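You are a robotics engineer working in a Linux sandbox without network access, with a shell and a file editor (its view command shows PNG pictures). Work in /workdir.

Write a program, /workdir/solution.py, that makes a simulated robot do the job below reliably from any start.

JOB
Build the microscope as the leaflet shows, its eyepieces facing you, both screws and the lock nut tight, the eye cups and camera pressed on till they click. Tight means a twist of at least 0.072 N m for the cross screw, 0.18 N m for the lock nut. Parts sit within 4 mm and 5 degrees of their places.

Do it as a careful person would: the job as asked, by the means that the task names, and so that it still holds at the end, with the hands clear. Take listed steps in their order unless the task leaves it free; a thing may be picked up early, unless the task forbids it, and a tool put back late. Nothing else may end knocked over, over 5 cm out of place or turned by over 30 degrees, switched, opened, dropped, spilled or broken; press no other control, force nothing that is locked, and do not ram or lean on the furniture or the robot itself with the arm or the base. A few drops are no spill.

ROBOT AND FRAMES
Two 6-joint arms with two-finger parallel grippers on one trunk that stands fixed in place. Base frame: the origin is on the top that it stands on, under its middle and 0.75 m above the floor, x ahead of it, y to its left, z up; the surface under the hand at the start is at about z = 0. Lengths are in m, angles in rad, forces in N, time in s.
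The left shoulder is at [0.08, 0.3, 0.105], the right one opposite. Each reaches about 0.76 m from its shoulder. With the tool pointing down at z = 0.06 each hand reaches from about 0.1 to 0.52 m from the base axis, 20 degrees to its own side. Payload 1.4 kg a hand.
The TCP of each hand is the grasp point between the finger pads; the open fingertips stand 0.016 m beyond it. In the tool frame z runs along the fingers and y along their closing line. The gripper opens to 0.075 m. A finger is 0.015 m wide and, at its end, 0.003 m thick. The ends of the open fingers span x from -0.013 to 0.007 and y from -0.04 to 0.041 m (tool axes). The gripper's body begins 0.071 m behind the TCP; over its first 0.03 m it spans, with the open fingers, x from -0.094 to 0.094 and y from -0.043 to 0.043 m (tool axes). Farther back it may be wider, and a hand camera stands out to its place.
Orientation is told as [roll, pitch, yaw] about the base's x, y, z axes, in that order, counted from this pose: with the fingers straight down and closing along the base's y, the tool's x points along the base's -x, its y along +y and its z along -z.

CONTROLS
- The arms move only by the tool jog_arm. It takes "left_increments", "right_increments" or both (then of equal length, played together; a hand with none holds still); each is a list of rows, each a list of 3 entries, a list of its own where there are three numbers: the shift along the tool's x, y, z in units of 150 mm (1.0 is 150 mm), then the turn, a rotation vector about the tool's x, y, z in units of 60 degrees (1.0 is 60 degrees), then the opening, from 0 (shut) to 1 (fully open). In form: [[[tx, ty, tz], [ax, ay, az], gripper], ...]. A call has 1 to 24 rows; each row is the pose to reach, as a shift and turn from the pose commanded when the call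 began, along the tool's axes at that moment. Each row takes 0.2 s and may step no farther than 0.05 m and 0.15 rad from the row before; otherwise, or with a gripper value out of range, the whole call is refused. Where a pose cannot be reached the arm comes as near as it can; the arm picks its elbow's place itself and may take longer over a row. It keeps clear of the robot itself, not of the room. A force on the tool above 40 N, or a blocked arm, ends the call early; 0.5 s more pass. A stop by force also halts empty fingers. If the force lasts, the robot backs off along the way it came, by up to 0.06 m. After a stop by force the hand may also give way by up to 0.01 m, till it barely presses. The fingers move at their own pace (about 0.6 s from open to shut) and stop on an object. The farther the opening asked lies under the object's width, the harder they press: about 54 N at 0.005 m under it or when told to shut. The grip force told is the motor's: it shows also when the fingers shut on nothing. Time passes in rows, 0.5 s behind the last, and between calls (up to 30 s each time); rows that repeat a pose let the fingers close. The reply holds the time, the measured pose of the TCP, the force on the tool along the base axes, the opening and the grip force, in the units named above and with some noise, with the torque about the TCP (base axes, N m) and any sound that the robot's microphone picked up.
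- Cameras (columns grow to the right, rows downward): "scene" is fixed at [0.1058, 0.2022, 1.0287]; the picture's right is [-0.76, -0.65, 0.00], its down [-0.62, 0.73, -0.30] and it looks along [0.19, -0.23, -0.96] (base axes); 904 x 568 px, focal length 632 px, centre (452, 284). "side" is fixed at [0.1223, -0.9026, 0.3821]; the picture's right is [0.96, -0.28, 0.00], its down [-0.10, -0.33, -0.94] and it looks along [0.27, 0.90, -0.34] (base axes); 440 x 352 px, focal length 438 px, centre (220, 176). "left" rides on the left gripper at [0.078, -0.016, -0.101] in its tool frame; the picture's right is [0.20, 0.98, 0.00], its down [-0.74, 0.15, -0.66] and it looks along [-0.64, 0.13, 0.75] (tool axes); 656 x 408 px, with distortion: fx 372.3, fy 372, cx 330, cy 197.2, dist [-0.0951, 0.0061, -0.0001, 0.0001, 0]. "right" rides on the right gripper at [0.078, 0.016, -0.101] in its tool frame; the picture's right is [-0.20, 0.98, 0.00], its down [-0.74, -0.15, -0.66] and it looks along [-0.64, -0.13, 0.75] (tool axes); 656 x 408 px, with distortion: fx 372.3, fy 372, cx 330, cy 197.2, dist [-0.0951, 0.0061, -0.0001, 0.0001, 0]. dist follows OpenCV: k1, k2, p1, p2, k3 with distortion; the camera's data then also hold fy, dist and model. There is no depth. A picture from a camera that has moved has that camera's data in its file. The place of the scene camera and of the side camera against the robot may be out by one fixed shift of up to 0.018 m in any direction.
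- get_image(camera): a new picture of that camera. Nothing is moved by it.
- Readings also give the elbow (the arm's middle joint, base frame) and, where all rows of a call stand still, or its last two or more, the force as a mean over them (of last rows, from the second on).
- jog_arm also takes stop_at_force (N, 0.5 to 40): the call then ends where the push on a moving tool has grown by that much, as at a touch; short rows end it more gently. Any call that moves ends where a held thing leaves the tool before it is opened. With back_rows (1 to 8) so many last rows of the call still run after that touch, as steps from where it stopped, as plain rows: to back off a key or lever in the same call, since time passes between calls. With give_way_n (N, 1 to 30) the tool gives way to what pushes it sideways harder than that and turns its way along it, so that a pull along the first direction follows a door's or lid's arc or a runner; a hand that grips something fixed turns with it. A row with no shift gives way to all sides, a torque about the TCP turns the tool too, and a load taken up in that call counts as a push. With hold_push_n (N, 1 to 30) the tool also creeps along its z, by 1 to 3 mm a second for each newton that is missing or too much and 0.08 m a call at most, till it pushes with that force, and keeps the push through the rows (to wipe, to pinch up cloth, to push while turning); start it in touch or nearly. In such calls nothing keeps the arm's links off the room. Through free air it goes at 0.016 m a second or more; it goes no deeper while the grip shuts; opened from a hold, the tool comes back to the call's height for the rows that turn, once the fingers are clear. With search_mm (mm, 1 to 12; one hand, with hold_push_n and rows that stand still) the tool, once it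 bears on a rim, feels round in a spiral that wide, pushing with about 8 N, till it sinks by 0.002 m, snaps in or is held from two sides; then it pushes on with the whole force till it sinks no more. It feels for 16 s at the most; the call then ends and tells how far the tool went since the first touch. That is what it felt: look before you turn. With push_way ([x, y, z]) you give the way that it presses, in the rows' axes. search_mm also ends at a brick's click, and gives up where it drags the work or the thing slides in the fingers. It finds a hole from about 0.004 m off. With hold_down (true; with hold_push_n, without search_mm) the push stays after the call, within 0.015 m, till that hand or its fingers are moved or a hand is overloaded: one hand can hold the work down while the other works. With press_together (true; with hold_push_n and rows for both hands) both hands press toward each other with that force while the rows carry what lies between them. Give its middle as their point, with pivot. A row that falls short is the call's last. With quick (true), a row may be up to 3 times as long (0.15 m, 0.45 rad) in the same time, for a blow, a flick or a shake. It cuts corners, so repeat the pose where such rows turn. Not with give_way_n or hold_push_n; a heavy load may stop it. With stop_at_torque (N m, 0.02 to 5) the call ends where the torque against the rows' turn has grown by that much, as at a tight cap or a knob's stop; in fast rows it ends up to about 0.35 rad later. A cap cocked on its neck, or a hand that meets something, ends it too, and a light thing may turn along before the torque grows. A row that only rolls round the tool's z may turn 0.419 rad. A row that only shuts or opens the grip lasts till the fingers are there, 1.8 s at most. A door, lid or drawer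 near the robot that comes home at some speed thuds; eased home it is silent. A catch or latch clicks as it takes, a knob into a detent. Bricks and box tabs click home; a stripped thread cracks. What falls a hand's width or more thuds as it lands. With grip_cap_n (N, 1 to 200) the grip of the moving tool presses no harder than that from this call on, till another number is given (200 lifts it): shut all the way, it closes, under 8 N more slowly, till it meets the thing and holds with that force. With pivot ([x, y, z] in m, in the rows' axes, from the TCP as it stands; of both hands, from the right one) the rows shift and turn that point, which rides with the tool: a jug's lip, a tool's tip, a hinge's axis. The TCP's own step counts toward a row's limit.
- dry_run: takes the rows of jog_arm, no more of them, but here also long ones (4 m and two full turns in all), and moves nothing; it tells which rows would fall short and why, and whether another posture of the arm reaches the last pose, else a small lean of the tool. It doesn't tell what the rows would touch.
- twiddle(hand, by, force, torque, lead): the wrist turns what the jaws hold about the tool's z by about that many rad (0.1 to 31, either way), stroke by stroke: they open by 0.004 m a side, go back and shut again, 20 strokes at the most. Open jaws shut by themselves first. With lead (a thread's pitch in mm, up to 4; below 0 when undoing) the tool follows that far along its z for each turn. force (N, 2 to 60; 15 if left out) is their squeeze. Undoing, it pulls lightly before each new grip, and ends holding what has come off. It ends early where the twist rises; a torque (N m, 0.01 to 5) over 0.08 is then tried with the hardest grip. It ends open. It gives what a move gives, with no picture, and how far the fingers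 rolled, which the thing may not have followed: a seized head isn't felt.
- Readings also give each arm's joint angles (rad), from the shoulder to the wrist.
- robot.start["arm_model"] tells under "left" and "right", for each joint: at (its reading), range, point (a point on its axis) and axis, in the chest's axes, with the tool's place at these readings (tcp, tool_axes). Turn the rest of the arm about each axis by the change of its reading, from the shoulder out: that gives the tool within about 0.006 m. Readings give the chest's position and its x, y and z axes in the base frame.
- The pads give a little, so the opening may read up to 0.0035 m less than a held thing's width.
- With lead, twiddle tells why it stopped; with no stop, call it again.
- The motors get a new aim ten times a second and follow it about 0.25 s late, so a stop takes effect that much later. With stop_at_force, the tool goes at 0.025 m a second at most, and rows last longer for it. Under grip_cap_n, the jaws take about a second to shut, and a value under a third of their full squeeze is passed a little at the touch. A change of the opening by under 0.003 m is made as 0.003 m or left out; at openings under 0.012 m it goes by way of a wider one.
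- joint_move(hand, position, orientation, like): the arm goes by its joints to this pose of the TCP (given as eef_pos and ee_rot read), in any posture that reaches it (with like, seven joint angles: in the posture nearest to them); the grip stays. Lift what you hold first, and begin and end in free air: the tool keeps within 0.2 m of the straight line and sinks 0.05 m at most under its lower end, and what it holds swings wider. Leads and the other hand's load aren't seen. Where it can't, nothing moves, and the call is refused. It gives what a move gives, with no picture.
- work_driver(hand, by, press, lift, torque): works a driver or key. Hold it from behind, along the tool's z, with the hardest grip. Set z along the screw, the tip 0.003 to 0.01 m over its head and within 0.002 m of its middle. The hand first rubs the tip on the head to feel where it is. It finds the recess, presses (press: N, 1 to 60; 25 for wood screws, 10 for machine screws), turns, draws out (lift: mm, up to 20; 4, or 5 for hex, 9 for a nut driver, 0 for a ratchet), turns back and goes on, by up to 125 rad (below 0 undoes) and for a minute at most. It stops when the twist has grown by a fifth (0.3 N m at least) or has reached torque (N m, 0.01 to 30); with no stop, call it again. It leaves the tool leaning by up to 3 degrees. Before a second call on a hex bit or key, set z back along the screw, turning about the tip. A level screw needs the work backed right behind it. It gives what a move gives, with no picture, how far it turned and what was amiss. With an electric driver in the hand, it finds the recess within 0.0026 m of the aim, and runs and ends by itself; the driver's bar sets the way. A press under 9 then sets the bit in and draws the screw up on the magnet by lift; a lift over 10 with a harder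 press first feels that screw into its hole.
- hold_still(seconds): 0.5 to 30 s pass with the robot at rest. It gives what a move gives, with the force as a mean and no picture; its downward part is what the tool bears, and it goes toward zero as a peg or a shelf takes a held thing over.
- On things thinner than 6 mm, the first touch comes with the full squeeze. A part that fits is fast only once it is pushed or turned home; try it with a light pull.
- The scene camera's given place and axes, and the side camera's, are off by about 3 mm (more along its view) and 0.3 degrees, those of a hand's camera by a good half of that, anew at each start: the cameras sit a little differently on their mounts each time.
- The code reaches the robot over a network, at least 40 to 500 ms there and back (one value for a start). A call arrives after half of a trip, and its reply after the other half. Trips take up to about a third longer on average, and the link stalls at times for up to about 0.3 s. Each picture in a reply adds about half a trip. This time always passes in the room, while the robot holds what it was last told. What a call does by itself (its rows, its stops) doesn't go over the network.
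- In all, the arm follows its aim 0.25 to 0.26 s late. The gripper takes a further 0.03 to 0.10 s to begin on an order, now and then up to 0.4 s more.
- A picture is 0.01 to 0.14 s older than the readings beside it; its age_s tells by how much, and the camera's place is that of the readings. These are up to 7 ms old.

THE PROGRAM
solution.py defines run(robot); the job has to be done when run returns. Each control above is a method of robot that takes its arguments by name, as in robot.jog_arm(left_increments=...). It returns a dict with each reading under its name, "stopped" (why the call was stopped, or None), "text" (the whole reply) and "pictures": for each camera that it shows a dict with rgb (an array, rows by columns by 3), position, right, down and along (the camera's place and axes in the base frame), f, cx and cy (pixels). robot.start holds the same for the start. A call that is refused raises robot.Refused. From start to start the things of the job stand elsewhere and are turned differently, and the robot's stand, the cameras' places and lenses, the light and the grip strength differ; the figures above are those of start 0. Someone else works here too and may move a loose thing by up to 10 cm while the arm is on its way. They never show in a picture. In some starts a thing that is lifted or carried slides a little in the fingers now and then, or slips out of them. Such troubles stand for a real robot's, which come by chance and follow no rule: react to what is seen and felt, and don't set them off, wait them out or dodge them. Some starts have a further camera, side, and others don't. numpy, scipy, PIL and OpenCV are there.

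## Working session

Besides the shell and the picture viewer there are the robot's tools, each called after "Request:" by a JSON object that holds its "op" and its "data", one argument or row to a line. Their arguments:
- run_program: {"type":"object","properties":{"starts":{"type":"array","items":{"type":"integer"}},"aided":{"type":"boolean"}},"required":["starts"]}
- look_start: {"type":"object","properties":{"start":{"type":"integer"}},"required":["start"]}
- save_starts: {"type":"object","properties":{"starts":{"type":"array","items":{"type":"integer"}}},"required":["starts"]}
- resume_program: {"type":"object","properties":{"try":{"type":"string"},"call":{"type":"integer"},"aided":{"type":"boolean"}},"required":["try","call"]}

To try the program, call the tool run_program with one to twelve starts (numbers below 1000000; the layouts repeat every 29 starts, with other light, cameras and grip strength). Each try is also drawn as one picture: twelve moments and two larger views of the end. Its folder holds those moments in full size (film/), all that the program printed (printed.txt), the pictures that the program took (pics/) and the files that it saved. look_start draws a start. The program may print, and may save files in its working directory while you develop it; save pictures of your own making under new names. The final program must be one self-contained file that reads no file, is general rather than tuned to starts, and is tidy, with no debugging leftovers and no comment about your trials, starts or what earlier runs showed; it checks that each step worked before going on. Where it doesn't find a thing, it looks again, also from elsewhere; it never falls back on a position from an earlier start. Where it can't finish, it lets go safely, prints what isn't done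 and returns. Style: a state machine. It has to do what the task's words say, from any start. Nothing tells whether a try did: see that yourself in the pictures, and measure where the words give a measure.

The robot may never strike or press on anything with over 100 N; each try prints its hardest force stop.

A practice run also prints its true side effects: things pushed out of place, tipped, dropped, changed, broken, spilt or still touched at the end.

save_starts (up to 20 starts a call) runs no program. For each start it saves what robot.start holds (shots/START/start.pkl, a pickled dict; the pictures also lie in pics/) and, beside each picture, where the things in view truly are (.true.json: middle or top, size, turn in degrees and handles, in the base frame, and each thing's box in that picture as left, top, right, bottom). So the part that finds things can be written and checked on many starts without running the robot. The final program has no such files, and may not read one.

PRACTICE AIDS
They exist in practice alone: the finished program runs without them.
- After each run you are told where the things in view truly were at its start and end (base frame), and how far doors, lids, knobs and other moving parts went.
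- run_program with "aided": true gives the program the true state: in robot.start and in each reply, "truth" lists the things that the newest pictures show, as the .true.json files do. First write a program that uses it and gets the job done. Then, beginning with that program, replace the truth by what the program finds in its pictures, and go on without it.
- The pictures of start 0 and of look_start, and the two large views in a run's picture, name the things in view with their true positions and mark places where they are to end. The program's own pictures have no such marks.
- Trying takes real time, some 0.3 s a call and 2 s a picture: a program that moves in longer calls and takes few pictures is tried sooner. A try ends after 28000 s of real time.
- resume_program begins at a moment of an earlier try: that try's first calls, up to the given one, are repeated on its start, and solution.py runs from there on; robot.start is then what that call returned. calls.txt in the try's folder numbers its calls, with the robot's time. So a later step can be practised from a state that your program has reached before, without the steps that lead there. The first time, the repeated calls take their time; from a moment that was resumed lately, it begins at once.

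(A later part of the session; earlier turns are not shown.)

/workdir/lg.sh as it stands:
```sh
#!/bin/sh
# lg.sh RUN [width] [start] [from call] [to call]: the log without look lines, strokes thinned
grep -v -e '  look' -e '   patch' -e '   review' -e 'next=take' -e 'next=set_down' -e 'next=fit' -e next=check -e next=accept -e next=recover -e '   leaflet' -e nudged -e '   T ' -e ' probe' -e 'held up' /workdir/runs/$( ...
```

```bash
cd /workdir; cat src/n_base.py src/o_job.py
```

```text
from m_turn import *
# ---------------------------------------------------------------------------------------------
# Turning the base on the table. The column, once screwed on, is the handle.

FACING_STEP = next(step for step in STEPS if step.name == "right screw")
BASE_RIM = np.array([(x, y, 12, 11) for x in np.linspace(-69.5, 69.5, 9) for y in np.linspace(-89.5, 89.5, 11)]) * MM


class Facing:
    LIFT = 7

    def __init__(self, hands, column):
        self.hands, self.world, self.base, self.column = hands, hands.world, hands.world.base, column
        self.loose = self.world.movable()
        self.planner = Planner(self.world, column, self.loose + self.world.built())
        options = [(self.cost(poses), poses) for poses in self.courses()]
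        cost, self.poses = min(options, key=lambda option: option[0])
        self.stance, self.count = max(self.holds(), key=lambda hold: hold[1] + 0.05 * hold[0].grip.lean - hold[0].cost, default=(None, 0))
        note("facing", cost, len(self.poses), self.count, self.stance and desc(self.stance))
        if cost == math.inf or self.count < min(4, len(self.poses)):
            raise Stuck("there is no room to turn the base")

    def courses(self):
        """Lists of poses by which the base first slides, then turns."""
        T, angle = self.base.T, misheading(self.base)
        for x in (0.32, 0.34, 0.36, np.clip(T[0, 3], 0.31, 0.37)):
            for dy in (0, -0.02, 0.02, -0.04, 0.04):
                way = np.array([x - T[0, 3], dy, 0])
                slid = [pose(way * s) @ T for s in np.linspace(0, 1, round(norm(way) / 0.01) + 1)]
                for turn in [angle] + [angle - math.copysign(2 * math.pi, angle)] * (abs(angle) > 2.5):
                    yield slid + [slid[-1] @ rz(a) for a in np.linspace(0, turn, int(abs(turn) / 0.08) + 2)[1:]]

    def swept(self, poses):
        return np.vstack([moved(T, BASE_RIM) for T in poses[::-2]])

    def cost(self, poses):
        balls = self.swept(poses)
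        room = min(self.world.table.distances(balls[:, :3] + UP * 0.015).min() - 0.011,
                   *(shape.distance(apply(inv(T), balls[:, :3])).min() - 0.011 for shape, T in self.planner.others + ROBOT))
        return math.inf if room < 6 * MM else sum(touches(thing, balls, 0.012) for thing in self.loose) + 0.05 * len(poses) + 0.03 / room

    def holds(self):
        """The stances at the column with nearly level fingers, each with the number of poses that the hand can follow."""
        near, back = Planner(self.world, self.column, self.loose), inv(self.base.T)

        def free(stance, T):
            return self.planner.allows(stance, [T @ back @ X for X in stance.poses[-4::3]])

        for hand in HANDS:
            for grip in (grip for grip in near.grips if grip.lean > 40 and grip.T[2, 3] < 0.1):
                for option in near.reaches(hand, self.column.T, grip, UP * MM):
                    stance = near.stance(hand, self.column.T, grip, UP * MM, [option])
                    if stance:
                        yield stance.against(self.column), next((k for k, T in enumerate(self.poses) if not free(stance, T)), len(self.poses))

    def clearing(self):
        """An errand that takes a part out of the way of the base or the hand, if one is in it."""
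        tool, held = self.world.tools[self.stance.hand], self.column.local @ self.stance.grip.T
        balls = np.vstack([self.swept(self.poses)] + [tool.balls(tool.rough_joints(T @ held), self.stance.opening) for T in self.poses[:self.count:2]])
        things = [thing for thing in self.loose if touches(thing, balls, 0.01)]
        errand = removal(self.world, things, balls)
        if things and not errand:
            raise Stuck("there is no room to turn the base")
        return errand

    def stroke(self):
        """Takes the base as far along its course as the hand can go, bearing a part of its weight."""
        base, seat = self.base, self.column.local
        arm = self.hands.seize(self.column, self.stance)
        self.column.reset(base, seat, self.column.play)
        held, way = inv(base.T) @ arm.tool.T, base.T[:3, :3].T @ self.stance.way
        poses = [between(A, B, s) for A, B in zip(self.poses, self.poses[1:self.count]) for s in (0.5, 1)]
        rows = [arm.command(T @ held, UP * min(2 + 2 * k, self.LIFT)) for k, T in enumerate(self.poses[:1] * 2 + poses)]
        arm.play(rows + rows[-1:])
        note("base turned", arm.tool.width, arm.force, np.array(arm.reply[arm.hand + "_wrist_torque"]), twist(inv(self.poses[self.count - 1] @ held) @ arm.tool.T))
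        T = arm.tool.T @ inv(held)
        base.put(shift(*T[:2, 3], 0) @ rz(yaw_of(T)), 4 * MM, 4)
        arm.glide([base.T @ held] * 2)
        arm.grip(self.stance.opening)
        arm.glide([pose(base.T[:3, :3] @ way * self.stance.standoff) @ arm.tool.T], 8 * MM)
        self.hands.look(arm.hand)
        view = self.hands.inspect(base.T[:3, 3], lambda ray: ray[2], arm.hand, (0.3, 0.35, 0.26))
        if not view.shows(base):
            self.world.seek(view, base, self.poses[:self.count], base.nudged())
        if not view.shows(base):
            raise Lost(base)
from n_base import *
# ---------------------------------------------------------------------------------------------
# The job, as a state machine. Each state is a method that gives the next one.

SHADING_STEP, HEAD_STEP = (next(step for step in STEPS if step.kind is kind) for kind in (LAMP, HEAD))


class Job:
    MOST_TROUBLES, MOST_ERRANDS, MOST_TRIES = 12, 25, 4

    def __init__(self, robot):
        self.robot, self.hands = robot, Hands(robot)
        self.world = self.hands.world
        self.built, self.tries, self.undone = {"base": self.world.base}, collections.Counter(), []
        self.errand = self.trouble = None
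        self.troubles = self.errands = 0
        self.state = self.survey

    @property
    def step(self):
        return next((step for step in STEPS if step.name not in self.built), None)

    @property
    def carrier(self):
        return self.built[self.step.carrier]

    @property
    def parts(self):
        """The things that may serve for the step in hand."""
        return [thing for thing in self.world.things if thing.kind is self.step.kind and thing not in self.built.values()]

    @property
    def fitted(self):
        """The part that has been put in its place but not yet accepted."""
        return next((thing for thing in self.parts if thing.known and thing.parent is self.carrier), None)

    @property
    def askew(self):
        """The first step whose part may have spun out of line."""
        for step in STEPS:
            thing = self.built.get(step.name)
            if step.spins and thing and self.tries["straightening", step.name] < self.MOST_TRIES:
                if abs(step.offset(thing)[5]) + math.sqrt(thing.doubt(thing.parent)[5, 5]) > 3 * DEG:
                    return step
        return None

    @property
    def missed(self):
        """A part that may have been moved or knocked off, as pictures have lacked it."""
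        tops = [t for t in self.built.values() if t.kind in (CLIP, CUP, CAMERA) and self.tries["verifying", t] < 1]
        return next((thing for thing in self.world.movable() + tops if thing.misses > 1 and thing.known), None)

    def step_of(self, thing):
        return next((step for step in STEPS if thing and self.built.get(step.name) is thing), None)

    def run(self):
        while self.state:
            try:
                self.state = self.state()
            except (Trouble, self.robot.Refused) as trouble:
                note("TROUBLE", trouble)
                self.trouble, self.troubles = trouble, self.troubles + getattr(trouble, "weight", 1)
                self.state = self.recover if self.troubles < self.MOST_TROUBLES else self.give_up
            checkpoint(self)

    def survey(self):
        self.hands.survey()
        return self.plan

    def plan(self):
        world, step = self.world, self.step
        self.need([world.base])
        if self.missed:
            return self.verify
        if step is FACING_STEP and not self.fitted and world.askance() and self.errands < self.MOST_ERRANDS:
            return self.face
        if self.askew:
            return self.straighten
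        if step is None:
            return self.finish
        if self.fitted:
            return self.check
        return self.stage if step.kind in (COLUMN, LONG, BARREL) else self.fetch

    def verify(self):
        """Looks for a missed part. A built one counts as come off only if it turns up on the table."""
        thing, step = self.missed, self.step_of(self.missed)
        self.tries["verifying", thing] += 1
        if step is None:
            if not self.hands.finds_in_place(thing):
                raise Lost(thing)
        elif not self.hands.finds_in_seat(thing, step, self.built[step.carrier]):
            self.hands.find([thing], thing.T[:2, 3])
            if thing.known:
                del self.built[step.name]
            else:
                step.place(thing, self.built[step.carrier])
        thing.misses = 0
        return self.plan

    def stage(self):
        """Before the microscope grows, brings in the parts that would be out of reach in their turn."""
        for thing in sorted(self.world.movable(), key=lambda thing: self.tries["staging", thing]):
            if thing not in self.parts and self.tries["staging", thing] < 3 * self.MOST_TRIES and not stays_in_reach(self.world, thing):
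                self.errand = rescue(self.world, thing)
                self.tries["staging", thing] += 1 if self.errand else self.MOST_TRIES
                note("errand staging", thing.kind.name, self.errand and (self.errand.thing.kind.name, desc(self.errand.pick), desc(self.errand.goal), self.errand.goal.T[:2, 3]))
                if self.errand:
                    return self.take
                self.hands.search_at(0.75 * thing.T[:3, 3] + 0.25 * ROOT["right"], 0.26)
                return self.plan
        return self.fetch

    def fetch(self):
        self.need(self.parts)
        errand = (self.step.thread and self.tries["clearing"] < self.MOST_TRIES
                  and Turning(self.hands, self.step, self.carrier, self.parts[0]).clearing())
        self.tries["clearing"] += bool(errand)
        return self.start(errand or Fetching(self.world, self.step, self.carrier).errand(self.errands < 3))

    def need(self, things):
        if not any(thing.known for thing in things):
            self.hands.find(things[:1], things[0].T[:2, 3])
            if not things[0].known:
                raise Stuck("no %s is found" % things[0].kind.name)

    def start(self, errand):
        self.errand, self.errands = errand, self.errands + 1
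        if errand is None or self.errands > self.MOST_ERRANDS:
            raise Stuck("there is no way to get at the %s" % self.step.name)
        note("errand", self.step.name, errand.thing.kind.name, errand.fits, desc(errand.pick), desc(errand.goal), errand.goal.T[:2, 3])
        return self.take

    def face(self):
        """Turns the base to face the robot, once the parts round it are cleared away."""
        facing = Facing(self.hands, self.built["column"])
        errand = facing.clearing()
        if errand:
            return self.start(errand)
        self.errands += 1
        facing.stroke()
        if self.world.askance():
            return self.plan
        self.errands = self.troubles = 0
        self.tries["facing"] += 1
        return self.face if self.world.askance(8) and self.tries["facing"] < 3 else self.plan

    def take(self):
        if self.errand.pick.grip.pull is not None:
            self.hands.draw_in(self.errand.thing, self.errand.pick)
            return self.plan
        self.hands.pick(self.errand.thing, self.errand.pick)
        return self.fit if self.errand.fits else self.set_down

    def set_down(self):
        self.hands.put(self.errand.goal)
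        return self.plan

    def fit(self):
        fitting = Fitting(self.hands, self.step, self.carrier, self.errand.goal)
        fitting.insert()
        fitting.let_go()
        self.trouble = None
        return self.check

    def check(self):
        """Looks whether the part sits in its place. One that doesn't is taken off and fitted anew."""
        step, thing = self.step, self.fitted
        self.hands.examine(thing, step)
        if self.askew:
            return self.straighten
        if not step.is_home(thing):
            thing.loosen(loosely(thing.shape, 1 * MM, np.array([2, 2, 0.1])))
            self.hands.examine(thing, step, 2)
        if not step.is_home(thing):
            thing.rise = (self.carrier.T @ step.seat)[:3, 2] * (max(step.depth - step.offset(thing)[2], 0) + HOVER)
            thing.attach(None)
            raise Trouble("the %s is not home" % step.name)
        if step.clicks and not self.world.clicked:
            return self.press
        return self.turn if step.thread else self.accept

    def press(self):
        step, thing = self.step, self.fitted
        self.tries["pressing", step.name] += 1
        if self.tries["pressing", step.name] > self.MOST_TRIES:
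            self.undone.append("the click of the " + step.name)
            return self.accept
        Pressing(self.hands, step, thing).run()
        HEAD_STEP.seat_in_belief(self.carrier)
        thing.loosen(spread(0.7 * MM, 0.1))
        return self.check

    def turn(self):
        Turning(self.hands, self.step, self.carrier, self.fitted).run(self.trouble is not None)
        return self.accept

    def accept(self):
        step, thing = self.step, self.fitted
        step.seat_in_belief(thing)
        self.built[step.name], self.trouble, self.troubles, self.errands = thing, None, 0, 0
        self.world.refused.clear()
        self.world.thudded = False
        self.tries.clear()
        for other in self.built.values() if self.step is SHADING_STEP else ():
            other.loosen(other.spin())
        return self.plan

    def straighten(self):
        step = self.askew
        thing = self.built[step.name]
        self.tries["straightening", step.name] += 1
        self.hands.examine(thing, step, 1)
        stance = abs(step.offset(thing)[5]) > 2 * DEG and turning_stance(self.world, thing, -step.offset(thing)[5])
        note("straighten", step.name, step.offset(thing), stance and desc(stance))
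        if stance:
            self.hands.seize(thing, stance)
            fitting = Fitting(self.hands, step, self.built[step.carrier], stance)
            fitting.straighten()
            fitting.let_go()
            self.hands.examine(thing, step, 1)
            step.seat_in_belief(thing)
        return self.plan

    def recover(self):
        if isinstance(self.trouble, Lost):
            self.seek(self.trouble.thing)
        elif isinstance(self.trouble, Stuck):
            self.world.refused.clear()
            self.doubt_parts()
            self.hands.look_round()
        self.empty_hands()
        return self.plan

    def doubt_parts(self):
        for thing in self.parts if self.step else ():
            if thing.known and thing.loose and not self.hands.finds_in_place(thing):
                self.hands.forget(thing)

    def seek(self, thing):
        if thing not in self.built.values() or len(self.built) == 1:
            over_seat = thing.parent and thing in self.parts and norm((inv(self.carrier.T @ self.step.seat) @ thing.T)[:2, 3]) < 0.02
            self.hands.forget(thing)
            if not (over_seat and self.hands.finds_in_seat(thing, self.step, self.carrier)):
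                self.hands.find([thing], thing.T[:2, 3])

    def empty_hands(self):
        """Puts a held part back where it came from; a built one is let go where it is."""
        for arm in self.hands.arms.values():
            step = self.step_of(arm.held)
            if step:
                arm.held.attach(self.built[step.carrier])
                arm.grip(min(arm.tool.width + 7 * MM, FULL))
            elif arm.held:
                self.hands.put_away(arm, self.errand.pick)

    def give_up(self):
        for action in (self.empty_hands, self.hands.lower_and_open, self.hands.park_both):
            with contextlib.suppress(Trouble, self.robot.Refused):
                action()
        print("Stopped because %s." % self.trouble)
        return self.report

    def finish(self):
        self.hands.park_both()
        return self.report

    def report(self):
        for step in STEPS:
            if step.name not in self.built:
                self.undone.append("the " + step.name)
            elif step.spins and abs(step.offset(self.built[step.name])[5]) > 5 * DEG:
                self.undone.append("the heading of the " + step.name)
        print("Not done: %s." % ", ".join(self.undone) if self.undone else "The microscope is built.")


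def run(robot):
    Job(robot).run()


def checkpoint(job):
    pass
```

```bash
cd /workdir; ./lg.sh 78 170 65 330 520 | head -90
```

```text
330    ! stopped in row 6 (right hand): the torque grew by the amount asked
330   stroke 0 0.0074 [0.3 2.5 1.6] [-0.07 0.05 -0.04] [-1.5 -4.2 -0.3|-17.8 -0.1 -14.0]
332    ! stopped in row 5 (right hand): the torque grew by the amount asked
337 result 0.8836 7.447 [0.0 0.0 -0.1|-0.0 0.0 -0.0] [0.1 0.1 0.4|0.1 0.1 0.1]
348   firm True 0.0074 [0.9 -2.3 0.5] [0.01 -0.16 0.15] [-2.9 0.8 1.3|-0.3 -0.5 -0.2]
351   firm True 0.0074 [-3.9 -3.2 0.3] [0.06 -0.12 -0.01] [-2.7 0.0 1.4|-0.2 -0.2 -0.1]
353 == right screw next=plan t=705 cpu=41
353 == right screw next=face t=705 cpu=41
353 facing 5.081 24 24 l c1.0 l72 w20 h-1 z81
353 errand right screw lock nut False r c0.5 l0 w32 h-148 z20 r c0.5 l0 w32 h0 z20 [0.195 -0.175]
362 grip lock nut 0.0307 [-0.3 -0.0 0.8|-0.1 -0.0 -0.5]
365 load lock nut [0.4 0.0 -0.8|-0.0 -0.0 0.0]
366 put lock nut [-0.4 -0.9 -0.3|0.1 -0.3 -0.4]
370 == right screw next=plan t=732 cpu=43
370 == right screw next=face t=732 cpu=43
370 facing 4.082 24 24 l c1.0 l72 w20 h-1 z81
370 errand right screw eyepiece False r c0.3 l10 w28 h30 z40 r c0.3 l10 w28 h45 z40 [0.255 -0.12]
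379 grip eyepiece 0.0264 [0.3 -0.1 0.2|-0.1 0.1 -0.1]
382 load eyepiece [-0.3 0.0 -0.2|0.0 -0.4 -0.0]
383 put eyepiece [-0.5 -0.1 -0.7|0.0 -0.3 -0.1]
387 == right screw next=plan t=757 cpu=45
387 == right screw next=face t=757 cpu=45
387 facing 4.082 24 24 l c1.0 l72 w20 h-1 z81
387 errand right screw eye cup False r c0.5 l0 w34 h-42 z19 r c0.5 l0 w34 h0 z19 [0.24 -0.525]
396 grip eye cup 0.0298 [-0.3 0.3 0.7|0.1 -0.2 -0.4]
399 load eye cup [0.2 -0.2 -0.7|0.1 -0.0 0.0]
400 put eye cup [-0.1 -0.2 -0.3|0.1 0.2 0.0]
404 == right screw next=plan t=785 cpu=46
404 == right screw next=face t=785 cpu=46
404 facing 3.083 24 24 l c1.0 l72 w20 h-1 z81
421 grip column 0.0198 [-0.7 0.1 -0.2|0.0 0.1 -0.1]
422    ! stopped in row 5 (left hand): the force on the tool passed its limit at 40 N (the readings are from after the stop)
422 base turned 0.0198 [1.4 3.5 -4] [0.25 -0.12 0.32] [14.9 -41.8 -50.6|-82.9 0.7 -28.3]
430 == right screw next=plan t=833 cpu=48
430 == right screw next=face t=833 cpu=48
430 facing 3.077 24 24 l c1.0 l72 w20 h-2 z81
443 grip column 0.0198 [-1.4 0.4 0.0|-0.1 -0.3 -0.2]
444    ! stopped in row 5 (left hand): the force on the tool passed its limit at 40 N (the readings are from after the stop)
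444 base turned 0.0198 [1.7 0.5 -5.7] [0.32 -0.45 0.31] [15.1 -40.9 -51.3|-83.5 0.1 -27.6]
452 == right screw next=plan t=872 cpu=50
452 == right screw next=face t=872 cpu=50
452 facing 3.077 24 24 l c1.0 l72 w20 h-2 z81
465 grip column 0.0198 [0.0 0.3 -0.1|-0.1 0.1 -0.1]
466    ! stopped in row 5 (left hand): the force on the tool passed its limit at 40 N (the readings are from after the stop)
466 base turned 0.0198 [-0.3 5.3 -6.7] [0.35 -0.18 0.59] [14.0 -42.5 -50.8|-83.2 0.2 -28.1]
474 == right screw next=plan t=909 cpu=51
474 == right screw next=face t=909 cpu=51
474 facing 3.077 24 24 l c1.0 l72 w20 h-2 z81
489 grip column 0.0198 [-0.2 0.4 -0.0|-0.2 0.1 0.1]
490    ! stopped in row 6 (left hand): the force on the tool passed its limit at 40 N (the readings are from after the stop)
490 base turned 0.0198 [5.2 -14.2 -1.8] [0.62 0.14 0.66] [14.5 -44.7 -52.2|-83.2 1.1 -29.0]
497 == right screw next=plan t=946 cpu=53
497 == right screw next=face t=946 cpu=53
497 facing 3.026 23 23 l c0.9 l72 w20 h-4 z81
512 grip column 0.0201 [2.0 0.5 0.7|-0.2 -0.3 -0.2]
513    ! stopped in row 5 (left hand): the force on the tool passed its limit at 40 N (the readings are from after the stop)
513 base turned 0.0198 [-0.3 4.6 -3.9] [0.45 0.03 0.87] [14.5 -48.4 -50.2|-84.7 -0.3 -27.6]
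520 == right screw next=plan t=982 cpu=54
520 == right screw next=face t=982 cpu=54
520 facing 3.026 23 23 l c0.9 l72 w20 h-4 z81
```

```bash
cd /workdir; cat src/j_arm.py
```

```text
from i_plan import *
# ---------------------------------------------------------------------------------------------
# Moving an arm. Goals are true poses of the tool; what is sent is in terms of its readings.

FULL = 75 * MM


class Trouble(Exception):
    """Something has not gone as planned."""

    weight = 1


class Stuck(Trouble):
    """No way to go on is found among the things as they are believed to stand."""

    weight = 4


class Lost(Trouble):
    """A thing is not where it was believed to be."""

    def __init__(self, thing):
        super().__init__("the %s is not in its place" % thing.kind.name)
        self.thing = thing


class Arm:
    def __init__(self, robot, world, hand):
        self.robot, self.world, self.hand, self.tool = robot, world, hand, world.tools[hand]
        self.aim = self.told = told_pose(robot.start, hand)
        self.opening, self.cap, self.reply, self.holding = FULL, 200, robot.start, 0.0
        self.lead, self.camera_offsets, self.grasp = np.zeros(6), [], None
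        self.read_picture(robot.start["pictures"][hand])

    def read_picture(self, data):
        """A picture's camera data are a newer reading of the pose, with a small fixed offset."""
        T = camera_pose(data) @ inv(MOUNT[self.hand])
        self.camera_offsets.append(T[:3, 3] - told_pose(self.reply, self.hand)[:3, 3])
        self.told = pose(-np.median(self.camera_offsets, 0)) @ T
        self.tool.read(self.told)

    @property
    def held(self):
        return next((thing for thing in self.world.known() if thing.parent is self.tool), None)

    @property
    def force(self):
        return np.array(self.reply[self.hand + "_wrist_force"])

    def play(self, goals, **options):
        """Sends poses as rows, and tells whether all of them were played."""
        poses = [self.aim]
        for T in goals:
            x = twist(inv(poses[-1]) @ T)
            n = int(max(norm(x[:3]) / 0.045, norm(x[3:]) / 0.14)) + 1
            poses += [poses[-1] @ nudge(x * (i + 1) / n) for i in range(n)]
        for k in range(1, len(poses), 20):
            steps = [twist(inv(self.aim) @ T) for T in poses[k:k + 20]]
            rows = [[(x[:3] / 0.15).tolist(), (x[3:] / (60 * DEG)).tolist(), self.opening / FULL] for x in steps]
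            self.reply = self.robot.jog_arm(**{self.hand + "_increments": rows}, **options)
            azimuths = np.array([wrist_azimuth(self.hand, T) for T in poses[k:k + 20]])
            swings = [a for a in azimuths[-1] - azimuths if abs(a) > 0.6 * DEG]
            self.aim, self.told = poses[k:k + 20][-1], told_pose(self.reply, self.hand)
            self.tool.read(self.told, swings[-1] if swings else 0.0)
            self.tool.width = self.reply[self.hand + "_gripper_width"]
            self.world.listen(self.reply)
            slack = self.reply[self.hand + "_grip_force"] < 0.6
            if self.held and (self.tool.width < self.holding - 4 * MM or self.grasp.squash and slack):
                self.aim = self.told
                raise Lost(self.held)
            if self.reply["stopped"] or "out of reach" in self.reply["text"] or "would meet" in self.reply["text"]:
                self.aim = self.told
                return False
        return True

    def joints_for(self, T):
        q = self.tool.joints_for(T)
        if joint_room(q) < -0.03:
            raise Trouble("the %s arm does not reach" % self.hand)
        return q

    def command(self, T, push=None):
        """The pose to ask for so that the tool truly comes to T, and there pushes with the fingertips if it is to."""
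        q = self.joints_for(T)
        X = forward(self.hand, q if push is None else np.clip(q + self.tool.leading(q, FINGERTIP, push), JOINT_LOW, JOINT_HIGH))
        return pose(X[:3, 3] + self.lead[:3], rotation(self.lead[3:]) @ X[:3, :3])

    def glide(self, goals, pace=0.01, **options):
        """Goes along straight lines through the goals, by pace metres a row."""
        poses = []
        for start, T in zip([self.tool.T] + goals, goals):
            x = twist(inv(start) @ T)
            n = int(max(norm(x[:3]) / pace, norm(x[3:]) / min(10 * pace, 0.12))) + 1
            poses += [self.command(between(start, T, (k + 1) / n)) for k in range(n)]
        return self.play(poses, **options)

    def settle(self, T, tolerance, point=(0, 0, 0), axis=UP):
        """Creeps to T till a point of the tool is within tolerance of its place there, and less nearly along an axis.

        Small shifts come out more exactly than turns do, so the tool is turned only where it has to be.
        Where something holds it up, it doesn't push on."""
        tries = []
        for _ in range(8):
            q, place = self.joints_for(T), apply(self.told, point)
            X = forward(self.hand, q)
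            error, turn = apply(X, point) - place, rotvec(X[:3, :3] @ self.told[:3, :3].T)
            turn = 0.8 * turn * (norm(turn) > 0.5 * DEG + 5 * tolerance)
            if norm(error - 0.5 * axis * (axis @ error)) < tolerance and not turn.any() or norm(self.aim[:3, 3] - X[:3, 3]) > 0.025:
                break
            tries.append((norm(error), self.aim))
            if len(tries) > 2 and 1 * MM < tries[-1][0] > 0.6 * tries[-3][0]:
                note("   held up", error * 1000)
                self.play([tries[-3][1]])
                break
            swing = wrist_azimuth(self.hand, pose(error) @ self.told) - self.tool.q[0]
            q[0] += (self.tool.slack + math.copysign(Tool.PLAY, swing)) * (abs(swing) > 0.04 * DEG)
            if not self.play([pose(apply(forward(self.hand, q), point) - place) @ about(place, nudge(np.r_[0, 0, 0, turn])) @ self.aim]):
                break
        self.keep_aim(T)

    def keep_aim(self, T):
        """Takes the present command as the one that brings the tool to T."""
        X = forward(self.hand, self.joints_for(T))
        self.lead = np.r_[self.aim[:3, 3] - X[:3, 3], rotvec(self.aim[:3, :3] @ X[:3, :3].T)]

    def travel(self, q, opening=None, floor=0.0):
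        """Goes to these joint readings. Empty fingers take up an opening where they have room for it: before, after or in between."""
        space = Space(self.world, self.hand, self.world.obstacles(self.held), floor=floor)
        stop, widths = None, np.linspace(self.opening, self.opening if opening is None or self.held else opening, 5)
        if abs(widths[-1] - widths[0]) > 1 * MM:
            stop = next((p for p in (self.tool.q, q) if min(space.gaps(p, width)[0] for width in widths) > 7 * MM), PARK[self.hand])
            if stop is not self.tool.q:
                self.follow(space, stop)
            self.grip(opening)
        if stop is not q:
            self.follow(space, q)

    def follow(self, space, q):
        """Goes to these joint readings on a path that is clear of everything."""
        held = self.held
        path = space.path(self.tool.q, q, self.tool.width, held and apply(held.local, held.kind.skin))
        if path is None:
            self.world.refused.append((self.hand, q))
            raise Trouble("the %s arm finds no free path" % self.hand)
        poses, start = [], inverse(self.hand, self.aim)
        for a, b in zip([self.tool.q if start is None else start] + path, path):
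            poses += joint_rows(self.hand, a, b)
        self.lead = np.zeros(6)
        if not self.play(poses) and np.abs(self.tool.q - q).max() > 0.06:
            self.world.refused.append((self.hand, q))
            raise Trouble("the %s arm was stopped on its way" % self.hand)
        self.aim = between(self.aim, self.told, 0.25)

    def grip(self, opening, cap=None, then=(), **options):
        """Opens or shuts the fingers, then goes on through some poses. Gives the width."""
        self.opening = opening
        if cap is not None and cap != self.cap:
            self.cap = options["grip_cap_n"] = cap
        self.play([self.aim, *then], **options)
        return self.tool.width


def joint_rows(hand, a, b):
    """Tool poses along a line of joint angles, with a gentle start and end."""
    frames = [forward(hand, a + (b - a) * s) for s in np.linspace(0, 1, 13)]
    steps = np.array([twist(inv(A) @ B) for A, B in zip(frames, frames[1:])])
    rows = 12 * max(np.linalg.norm(steps[:, :3], axis=1).max() / 0.04, np.linalg.norm(steps[:, 3:], axis=1).max() / 0.125)
    speeds = np.r_[0.25, 0.6, np.ones(max(math.ceil(rows - 1.7), 0)), 0.55, 0.22, 0.08] if rows > 0.35 else np.ones(1)
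    return [forward(hand, a + (b - a) * s) for s in np.cumsum(speeds) / speeds.sum()]
```

```bash
cd /workdir; ls runs/078_start65/film; ls runs/078_start65/ck | tr '\n' ' '; sed -n 415,424p runs/078_start65/calls.txt | cut -c1-700
```

```text
00_0s.png
01_58s.png
02_109s.png
03_176s.png
04_276s.png
05_439s.png
06_609s.png
07_795s.png
08_982s.png
09_1215s.png
10_1494s.png
11_1789s.png
106.pkl 125.pkl 126.pkl 140.pkl 148.pkl 163.pkl 182.pkl 187.pkl 201.pkl 218.pkl 219.pkl 34.pkl 353.pkl 363.pkl 370.pkl 380.pkl 387.pkl 397.pkl 404.pkl 43.pkl 430.pkl 452.pkl 474.pkl 497.pkl 520.pkl 547.pkl 57.pkl 570.pkl 594.pkl 60.pkl 617.pkl 639.pkl 663.pkl 689.pkl 69.pkl 711.pkl 731.pkl 755.pkl 776.pkl 800.pkl 824.pkl 844.pkl 870.pkl 891.pkl 911.pkl 940.pkl 95.pkl 96.pkl 967.pkl 969.pkl 415 810.0 s jog_arm
416 810.4 s get_image
417 811.6 s jog_arm
418 813.0 s jog_arm
419 813.9 s jog_arm
420 814.9 s jog_arm
421 816.0 s jog_arm
422 817.8 s jog_arm
423 819.0 s jog_arm
424 821.0 s jog_arm
```

View /workdir/runs/078_start65/film.png

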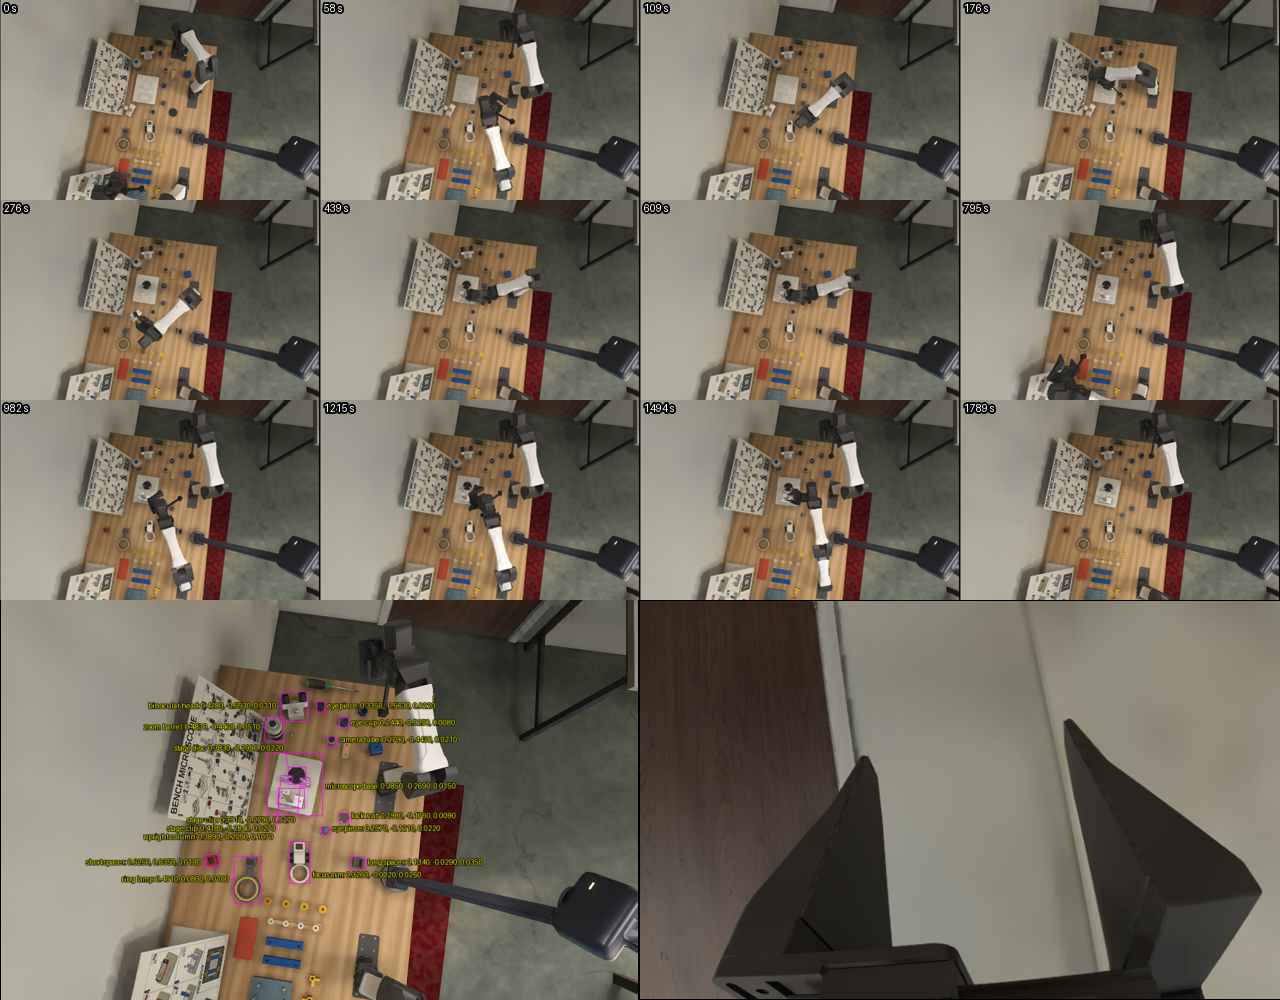

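```bash
cd /workdir; cat dev.py; cat src/e_kin.py
```

```text
# dev harness: call counting, checkpoints, overlays, truth
import sys,os,pickle,json,time,io
sys.path[:0]=['/workdir','/workdir/src']
import importlib
MODS=sorted(f[:-3] for f in os.listdir('/workdir/src') if f.endswith('.py'))
top=importlib.import_module(MODS[-1]); globals().update({k:v for k,v in vars(top).items() if not k.startswith('__')})
import dv
from t6 import KN,truth_pose,things_of,LEAF,desc
import resource
def fmt(x):
    if isinstance(x,np.ndarray):
        if x.shape==(6,): return '[%s|%s]'%(' '.join('%.1f'%(v*1e3) for v in x[:3]),' '.join('%.1f'%(v/DEG) for v in x[3:]))
        return '['+' '.join('%.3g'%v for v in x.ravel())+']'
    return '%.4g'%x if isinstance(x,float) else str(x)
class Rob:
    def __init__(s,robot): s.r,s.n,s.start,s.Refused,s.t,s.truth=robot,0,robot.start,robot.Refused,0,None; s.log=open('log.txt','w')
    def __getattr__(s,k):
        def f(**kw):
            s.n+=1; r=getattr(s.r,k)(**kw); s.t=r.get('time_s',s.t)
            if 'truth' in r: s.truth=things_of(r['truth'])
            ex=[l for l in r.get('text','').split('\n') if not l.startswith(('time_s','left_','right_','chest','stops so far')) and 'joints allow' not in l and (k!='get_image' or 'heard' in l or 'snap' in l)]
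            if ex: s.note('   !',' / '.join(ex)[:400])
            return r
        return f
    def note(s,*a): print(s.n,*map(fmt,a),file=s.log,flush=True)
R=[None]
def _note(*a): R[0].note(*a) if R[0] else print(*map(fmt,a))
for m in MODS:
    if hasattr(sys.modules[m],'note'): sys.modules[m].note=_note; sys.modules[m].desc=desc
note=_note
NAMED={}
for k,v in list(globals().items()):
    if isinstance(v,Kind):
        NAMED[k]=v; NAMED[k+'.s']=v.shape
        for i,g in enumerate(v.grips): NAMED[f'{k}.g{i}']=g
for i,st in enumerate(STEPS): NAMED[f'st{i}']=st
IDS={id(v):k for k,v in NAMED.items()}
class Pk(pickle.Pickler):
    def persistent_id(s,o): return 'robot' if isinstance(o,Rob) else 'blanks' if type(o) is dict and isinstance(o.get('right'),Picture) else IDS.get(id(o))
class Up(pickle.Unpickler):
    def persistent_load(s,k): return R[0] if k=='robot' else World.blanks if k=='blanks' else NAMED[k]
World.blanks={h:Picture(pickle.load(open('/workdir/shots/1/start.pkl','rb'))['pictures'][h]) for h in HANDS}
def save(obj,tag):
    os.makedirs('ck',exist_ok=True); Pk(open(f'ck/{R[0].n}.pkl','wb')).dump(obj); note('== checkpoint',tag,'t=%.0f cpu=%.0f'%(R[0].t,time.process_time()))
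def restore(path):
    if R[0] is not None: R[0].n=int(os.path.basename(path)[:-4])
    return Up(open(path,'rb')).load()
import zlib
_view,_follow=World.view,World.follow
def view(w,data,name):
    if R[0] is not None:
        f=io.BytesIO(); d=dict(data); d['rgb']=cv2.imencode('.png',np.asarray(d['rgb']))[1]; Pk(f).dump((w,d,name)); os.makedirs('o',exist_ok=True)
        open(f'o/{R[0].n or name}.z','wb').write(zlib.compress(f.getvalue(),1))
    return _view(w,data,name)
def brief(v): return ' '.join(f'{t.kind.name.split()[-1][:5]}:{v.amount[t]:.0f}/{q:.2f}' for t,q in v.quality.items())
def follow(w,v,*a,**k):
    _follow(w,v,*a,**k)
    if R[0] is not None: note('  look',brief(v))
    return v
World.view,World.follow=view,follow
def rundir(r):
    import glob; r=str(r); return glob.glob(f'/workdir/runs/{int(r.split("_")[0]):03d}_start{r.split("_")[1] if "_" in r else "*"}')[0]
def replay(r,n):
    while str(n).isdigit() and int(n)>0 and not os.path.exists(f'{rundir(r)}/o/{n}.z'): n=int(n)-1
    w,d,name=Up(io.BytesIO(zlib.decompress(open(f'{rundir(r)}/o/{n}.z','rb').read()))).load(); d['rgb']=cv2.imdecode(d['rgb'],1)
    return w,d,name
def start(robot):
    R[0]=Rob(robot); return R[0]
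def from_truth(w,truth):
    for t in truth:
        k=KN.get(t['name'])
        if k is None: continue
        T=truth_pose(t,k)
        if any(x.kind is k and norm(apply(x.T,k.shape.centre)-apply(T,k.shape.centre))<0.012 for x in w.known()): continue
        x=next((x for x in w.things if x.kind is k and not x.known),None)
        if x: x.put(T,1.5*MM,1.5 if k.folds or k is SCREW else .1)
import o_job,traceback
o_job.desc=desc
UPTO=[99]; CAP=[2300]
def _ck(job):
    job.trouble=job.__dict__.get('trouble')
    save(job,'%s next=%s'%(job.step and job.step.name,job.state and job.state.__name__))
    if len(job.built)-1>=UPTO[0] or R[0].n>CAP[0]: job.state=None
o_job.checkpoint=_ck
def go(robot,resume=None,upto=99,fix=None):
    rob=start(robot); UPTO[0]=upto
    try:
        job=restore(f'/workdir/runs/{resume[0]}/ck/{resume[1]}.pkl') if resume else Job(rob)
        if fix: job=fix(job,rob) or job
        job.run()
    except Exception: note(traceback.format_exc())
Lost.__reduce__=lambda s:(Lost,(s.thing,))
Arm.holding=0.0
World.clicked=False
Thing.rise=UP*HOVER
Thing.play=np.zeros((6,6))
Tool.slack=0.0
World.refused=[]
World.rng=np.random.default_rng(0)
if os.getcwd()=='/workdir' and os.path.exists('v/a.png'): os.remove('v/a.png')
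class RR: Refused=KeyError
World.thudded=False
Grip.squared=None
Grip.pull=None
Thing.misses=0
Thing.fallen=False
from d_picture import *
# ---------------------------------------------------------------------------------------------
# The arms' kinematics. Joints: azimuth, shoulder, elbow, wrist pitch, wrist yaw, roll.

HANDS = ("right", "left")
OTHER = {"right": "left", "left": "right"}
ROOT = {"right": np.array([0.06, -0.3, 0.105]), "left": np.array([0.06, 0.3, 0.105])}
UPPER_ARM, FOREARM, WRIST, HAND, HAND_OFFSET, SHOULDER_OFFSET = 0.264, 0.2522, 0.0739, 0.1666, 0.044, 0.02
ELBOW_BEND = 0.2402
JOINT_LOW = np.array([-2.5, -1.0, 0.45, -1.5359, -1.5359, -2.0595])
JOINT_HIGH = np.array([2.5, 2.0595, 2.75, 1.5359, 1.5359, 2.0595])
STIFFNESS = np.array([80, 80, 80, 10, 10, 10])
MOUNT = {"right": nudge([0.0777, 0.0161, -0.101, -0.5147, -0.633, 1.690])}
MOUNT["left"] = np.diag([1, -1, 1, 1]) @ MOUNT["right"] @ np.diag([-1, 1, 1, 1])


def links(hand, q):
    """The frames of the turret, upper arm, forearm, wrist link, hand and tool."""
    turret = pose(ROOT[hand]) @ rz(q[0])
    upper = turret @ shift(SHOULDER_OFFSET, 0, 0) @ ry(q[1])
    fore = upper @ shift(0, 0, UPPER_ARM) @ ry(q[2] - ELBOW_BEND)
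    wrist = fore @ shift(0, 0, FOREARM) @ ry(q[3] + ELBOW_BEND)
    palm = wrist @ shift(0, 0, WRIST) @ rx(-q[4])
    return turret, upper, fore, wrist, palm, palm @ rz(q[5]) @ shift(HAND_OFFSET, 0, HAND)


def forward(hand, q):
    return links(hand, q)[5]


def joint_motions(hand, q):
    """The tool's small motion, in its own axes, for a turn of each joint."""
    frames = links(hand, q)
    back = inv(frames[5])
    axes = ((0, 5, 1), (1, 4, 1), (2, 4, 1), (3, 4, 1), (4, 3, -1), (4, 5, 1))
    return np.stack([sign * adjoint(back @ frames[link])[:, axis] for link, axis, sign in axes], 1)


def wrist_place(hand, T):
    return T[:3, 3] - HAND * T[:3, 2] - HAND_OFFSET * T[:3, 0] - ROOT[hand]


def wrist_azimuth(hand, T):
    return math.atan2(*wrist_place(hand, T)[1::-1])


def inverse(hand, T):
    """The joint angles for a tool pose, or None where it is too far."""
    x, y, z = wrist_place(hand, T)
    azimuth = math.atan2(y, x)
    local = rz(-azimuth) @ T
    yaw = math.asin(max(-1.0, min(1.0, local[1, 2])))
    pitch = wrap(math.atan2(local[0, 2], local[2, 2]) - 2.5) + 2.5
    r, h = math.hypot(x, y) - SHOULDER_OFFSET - WRIST * math.sin(pitch), z - WRIST * math.cos(pitch)
    cosine = (r * r + h * h - UPPER_ARM ** 2 - FOREARM ** 2) / (2 * UPPER_ARM * FOREARM)
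    if abs(cosine) > 1:
        return None
    bend = math.acos(cosine)
    shoulder = math.atan2(r, h) - math.atan2(FOREARM * math.sin(bend), UPPER_ARM + FOREARM * cosine)
    rolled = rx(yaw) @ ry(-pitch) @ local
    elbow = bend + ELBOW_BEND
    return np.array([azimuth, shoulder, elbow, pitch - shoulder - elbow, yaw, math.atan2(rolled[1, 0], rolled[0, 0])])


def joint_room(q):
    """How far the joints are from their nearest limit."""
    return -1.0 if q is None else float(min((q - JOINT_LOW).min(), (JOINT_HIGH - q).min()))


def told_pose(reply, hand):
    roll, pitch, yaw = reply[hand + "_ee_rot"]
    return pose(reply[hand + "_eef_pos"]) @ rz(yaw) @ ry(pitch) @ rx(roll) @ DOWN


def finger_hulls(hand, opening):
    """Convex pieces of the gripper that the hand's camera sees, in the tool frame."""
    tip = [(7.5, 0, 16), (7.5, 2.5, 16), (-6, 0, 17), (-6, 2.5, 17), (7.5, 6.3, -10), (7.5, 0.5, -10), (-24, 0, -10)]
    blade = [(7.5, 6.3, -10), (7.5, 0.5, -10), (-24, 0, -10), (-60, 0, -52), (7, 3, -52), (6.5, 24, -49),
             (6, 24.2, -59), (6, 24, -75), (6, 3, -75), (-60, 0, -75)]
    rack = [(x, y, z) for x in (6.5, -8) for y in (24, -35) for z in (-59.5, -80)]
    rail = [(x, y, z) for x in (3, -45) for y in (-52, 52) for z in (-67, -85)]
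    side = -1 if hand == "right" else 1
    pieces = [(np.array(piece) * MM + [0, opening / 2, 0]) * [1, s, 1] for piece in (tip, blade) for s in (1, -1)]
    return pieces + [(np.array(rack) * MM + [0, opening / 2, 0]) * [1, side, 1], np.array(rail) * MM]


def grid(xs, ys, zs):
    return np.stack(np.meshgrid(xs, ys, zs), -1).reshape(-1, 3)


def finger_points():
    """Points over the finger on the side of +y, its inner face at y = 0."""
    points = []
    for z in (16, 12, 7, 1, -6, -14, -23, -32, -41, -50, -59):
        back, thick = np.interp(-z, (-16, 58), (-6, -94)), np.interp(-z, (-16, 50), (3, 24))
        xs = np.linspace(7, back, max(int((7 - back) / (5 if z > -10 else 9)), 2) + 1)
        points += [(x, 0, z) for x in xs] + [(x, thick, z) for x in xs]
    return np.array(points) * MM


def hand_balls(hand, opening):
    """Rows of x, y, z and radius for the two fingers, then for the rest of the hand, in the tool frame."""
    finger = np.c_[FINGER + (0, opening / 2, 0), np.maximum(-FINGER[:, 2], 0) * 0.03]
    return np.vstack([finger, finger * (1, -1, 1, 1), PALM[hand]])


def palm_balls(hand):
    """Rows of x, y, z and radius that cover the gripper's body and its camera, in the tool frame."""
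    side = 1 if hand == "right" else -1
    rail = [(*p, 10) for p in grid(np.linspace(-84, -3, 7), np.linspace(-43, 43, 7), (-69, -80))]
    motor = [(-44, 0, z, 36) for z in (-105, -130, -155)]
    camera = [(x, 16 * side, z, r) for x, z, r in ((78, -101, 17), (85, -109, 17), (58, -110, 11), (42, -112, 11), (26, -112, 11), (10, -112, 11))]
    return np.array(rail + motor + camera) * MM


def arm_balls(frames):
    """Rows of x, y, z and radius that cover the upper arm, the forearm and the wrist."""
    _, upper, fore, wrist, palm, _ = frames
    places = np.array([T[:3, 3] for T in (upper, fore, wrist, palm)])
    return np.c_[np.vstack([ARM_SHARES @ places, apply(palm, (-0.065, 0, 0))]), ARM_RADII]


FINGER = finger_points()
FINGERTIP, TIP_CORNERS = np.array([0, 0, 16]) * MM, np.array([(7, 0, 16), (-6, 0, 16)]) * MM
PALM = {hand: palm_balls(hand) for hand in HANDS}
ARM_SHARES = np.array([np.roll((1 - s, s, 0, 0), k) for k, n in enumerate((5, 6, 2)) for s in np.arange(1, n + 1) / n])
ARM_RADII = np.array([0.055] * 11 + [0.045] * 3)
```

```bash
cd /workdir; grep -n "facing\|base turned" runs/078_start76/log.txt runs/078_start81/log.txt runs/068_start*/log.txt | cut -c1-200
```

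```text
runs/078_start76/log.txt:352:423 facing 4.147 25 24 r c0.6 l57 w20 h-0 z82
runs/078_start76/log.txt:367:442 facing 3.147 25 24 r c0.6 l57 w20 h-0 z82
runs/078_start76/log.txt:372:458 base turned 0.0207 [-4.6 -4.2 -18.9] [0.05 -0.14 0.95] [-0.6 0.5 -7.5|-0.7 2.1 -1.4]
runs/078_start76/log.txt:377:466 facing 2.077 4 4 r c0.7 l64 w24 h10 z82
runs/078_start76/log.txt:382:479 base turned 0.0241 [0 -6.7 -10.6] [0.34 0.19 1.16] [-2.3 1.1 -5.2|-1.1 0.8 -2.2]
runs/078_start81/log.txt:314:366 facing 4.082 44 32 r c0.7 l64 w20 h86 z82
runs/078_start81/log.txt:319:384 base turned 0.0248 [5.2 -5 -16.3] [-0.08 0.1 0.97] [-4.6 3.1 -6.3|-1.8 1.1 -0.5]
runs/078_start81/log.txt:327:392 facing 2.776 18 18 r c0.8 l72 w24 h72 z81
runs/078_start81/log.txt:332:406 base turned 0.0304 [0.7 -2.3 -19.1] [0.11 -0.31 0.73] [-6.7 5.3 -2.5|-2.3 0.9 -1.4]
runs/068_start18/log.txt:383:420 facing 4.092 24 23 r c0.6 l57 w20 h-1 z82
runs/068_start18/log.txt:398:442 facing 3.092 24 23 r c0.6 l57 w20 h-0 z82
runs/068_start18/log.txt:403:458 base turned 0.0214 [-5.7 -3.4 -16.1] [0.09 -0.14 1.07] [-2.3 -0.0 -6.2|-1.2 1.7 -2.2]
```

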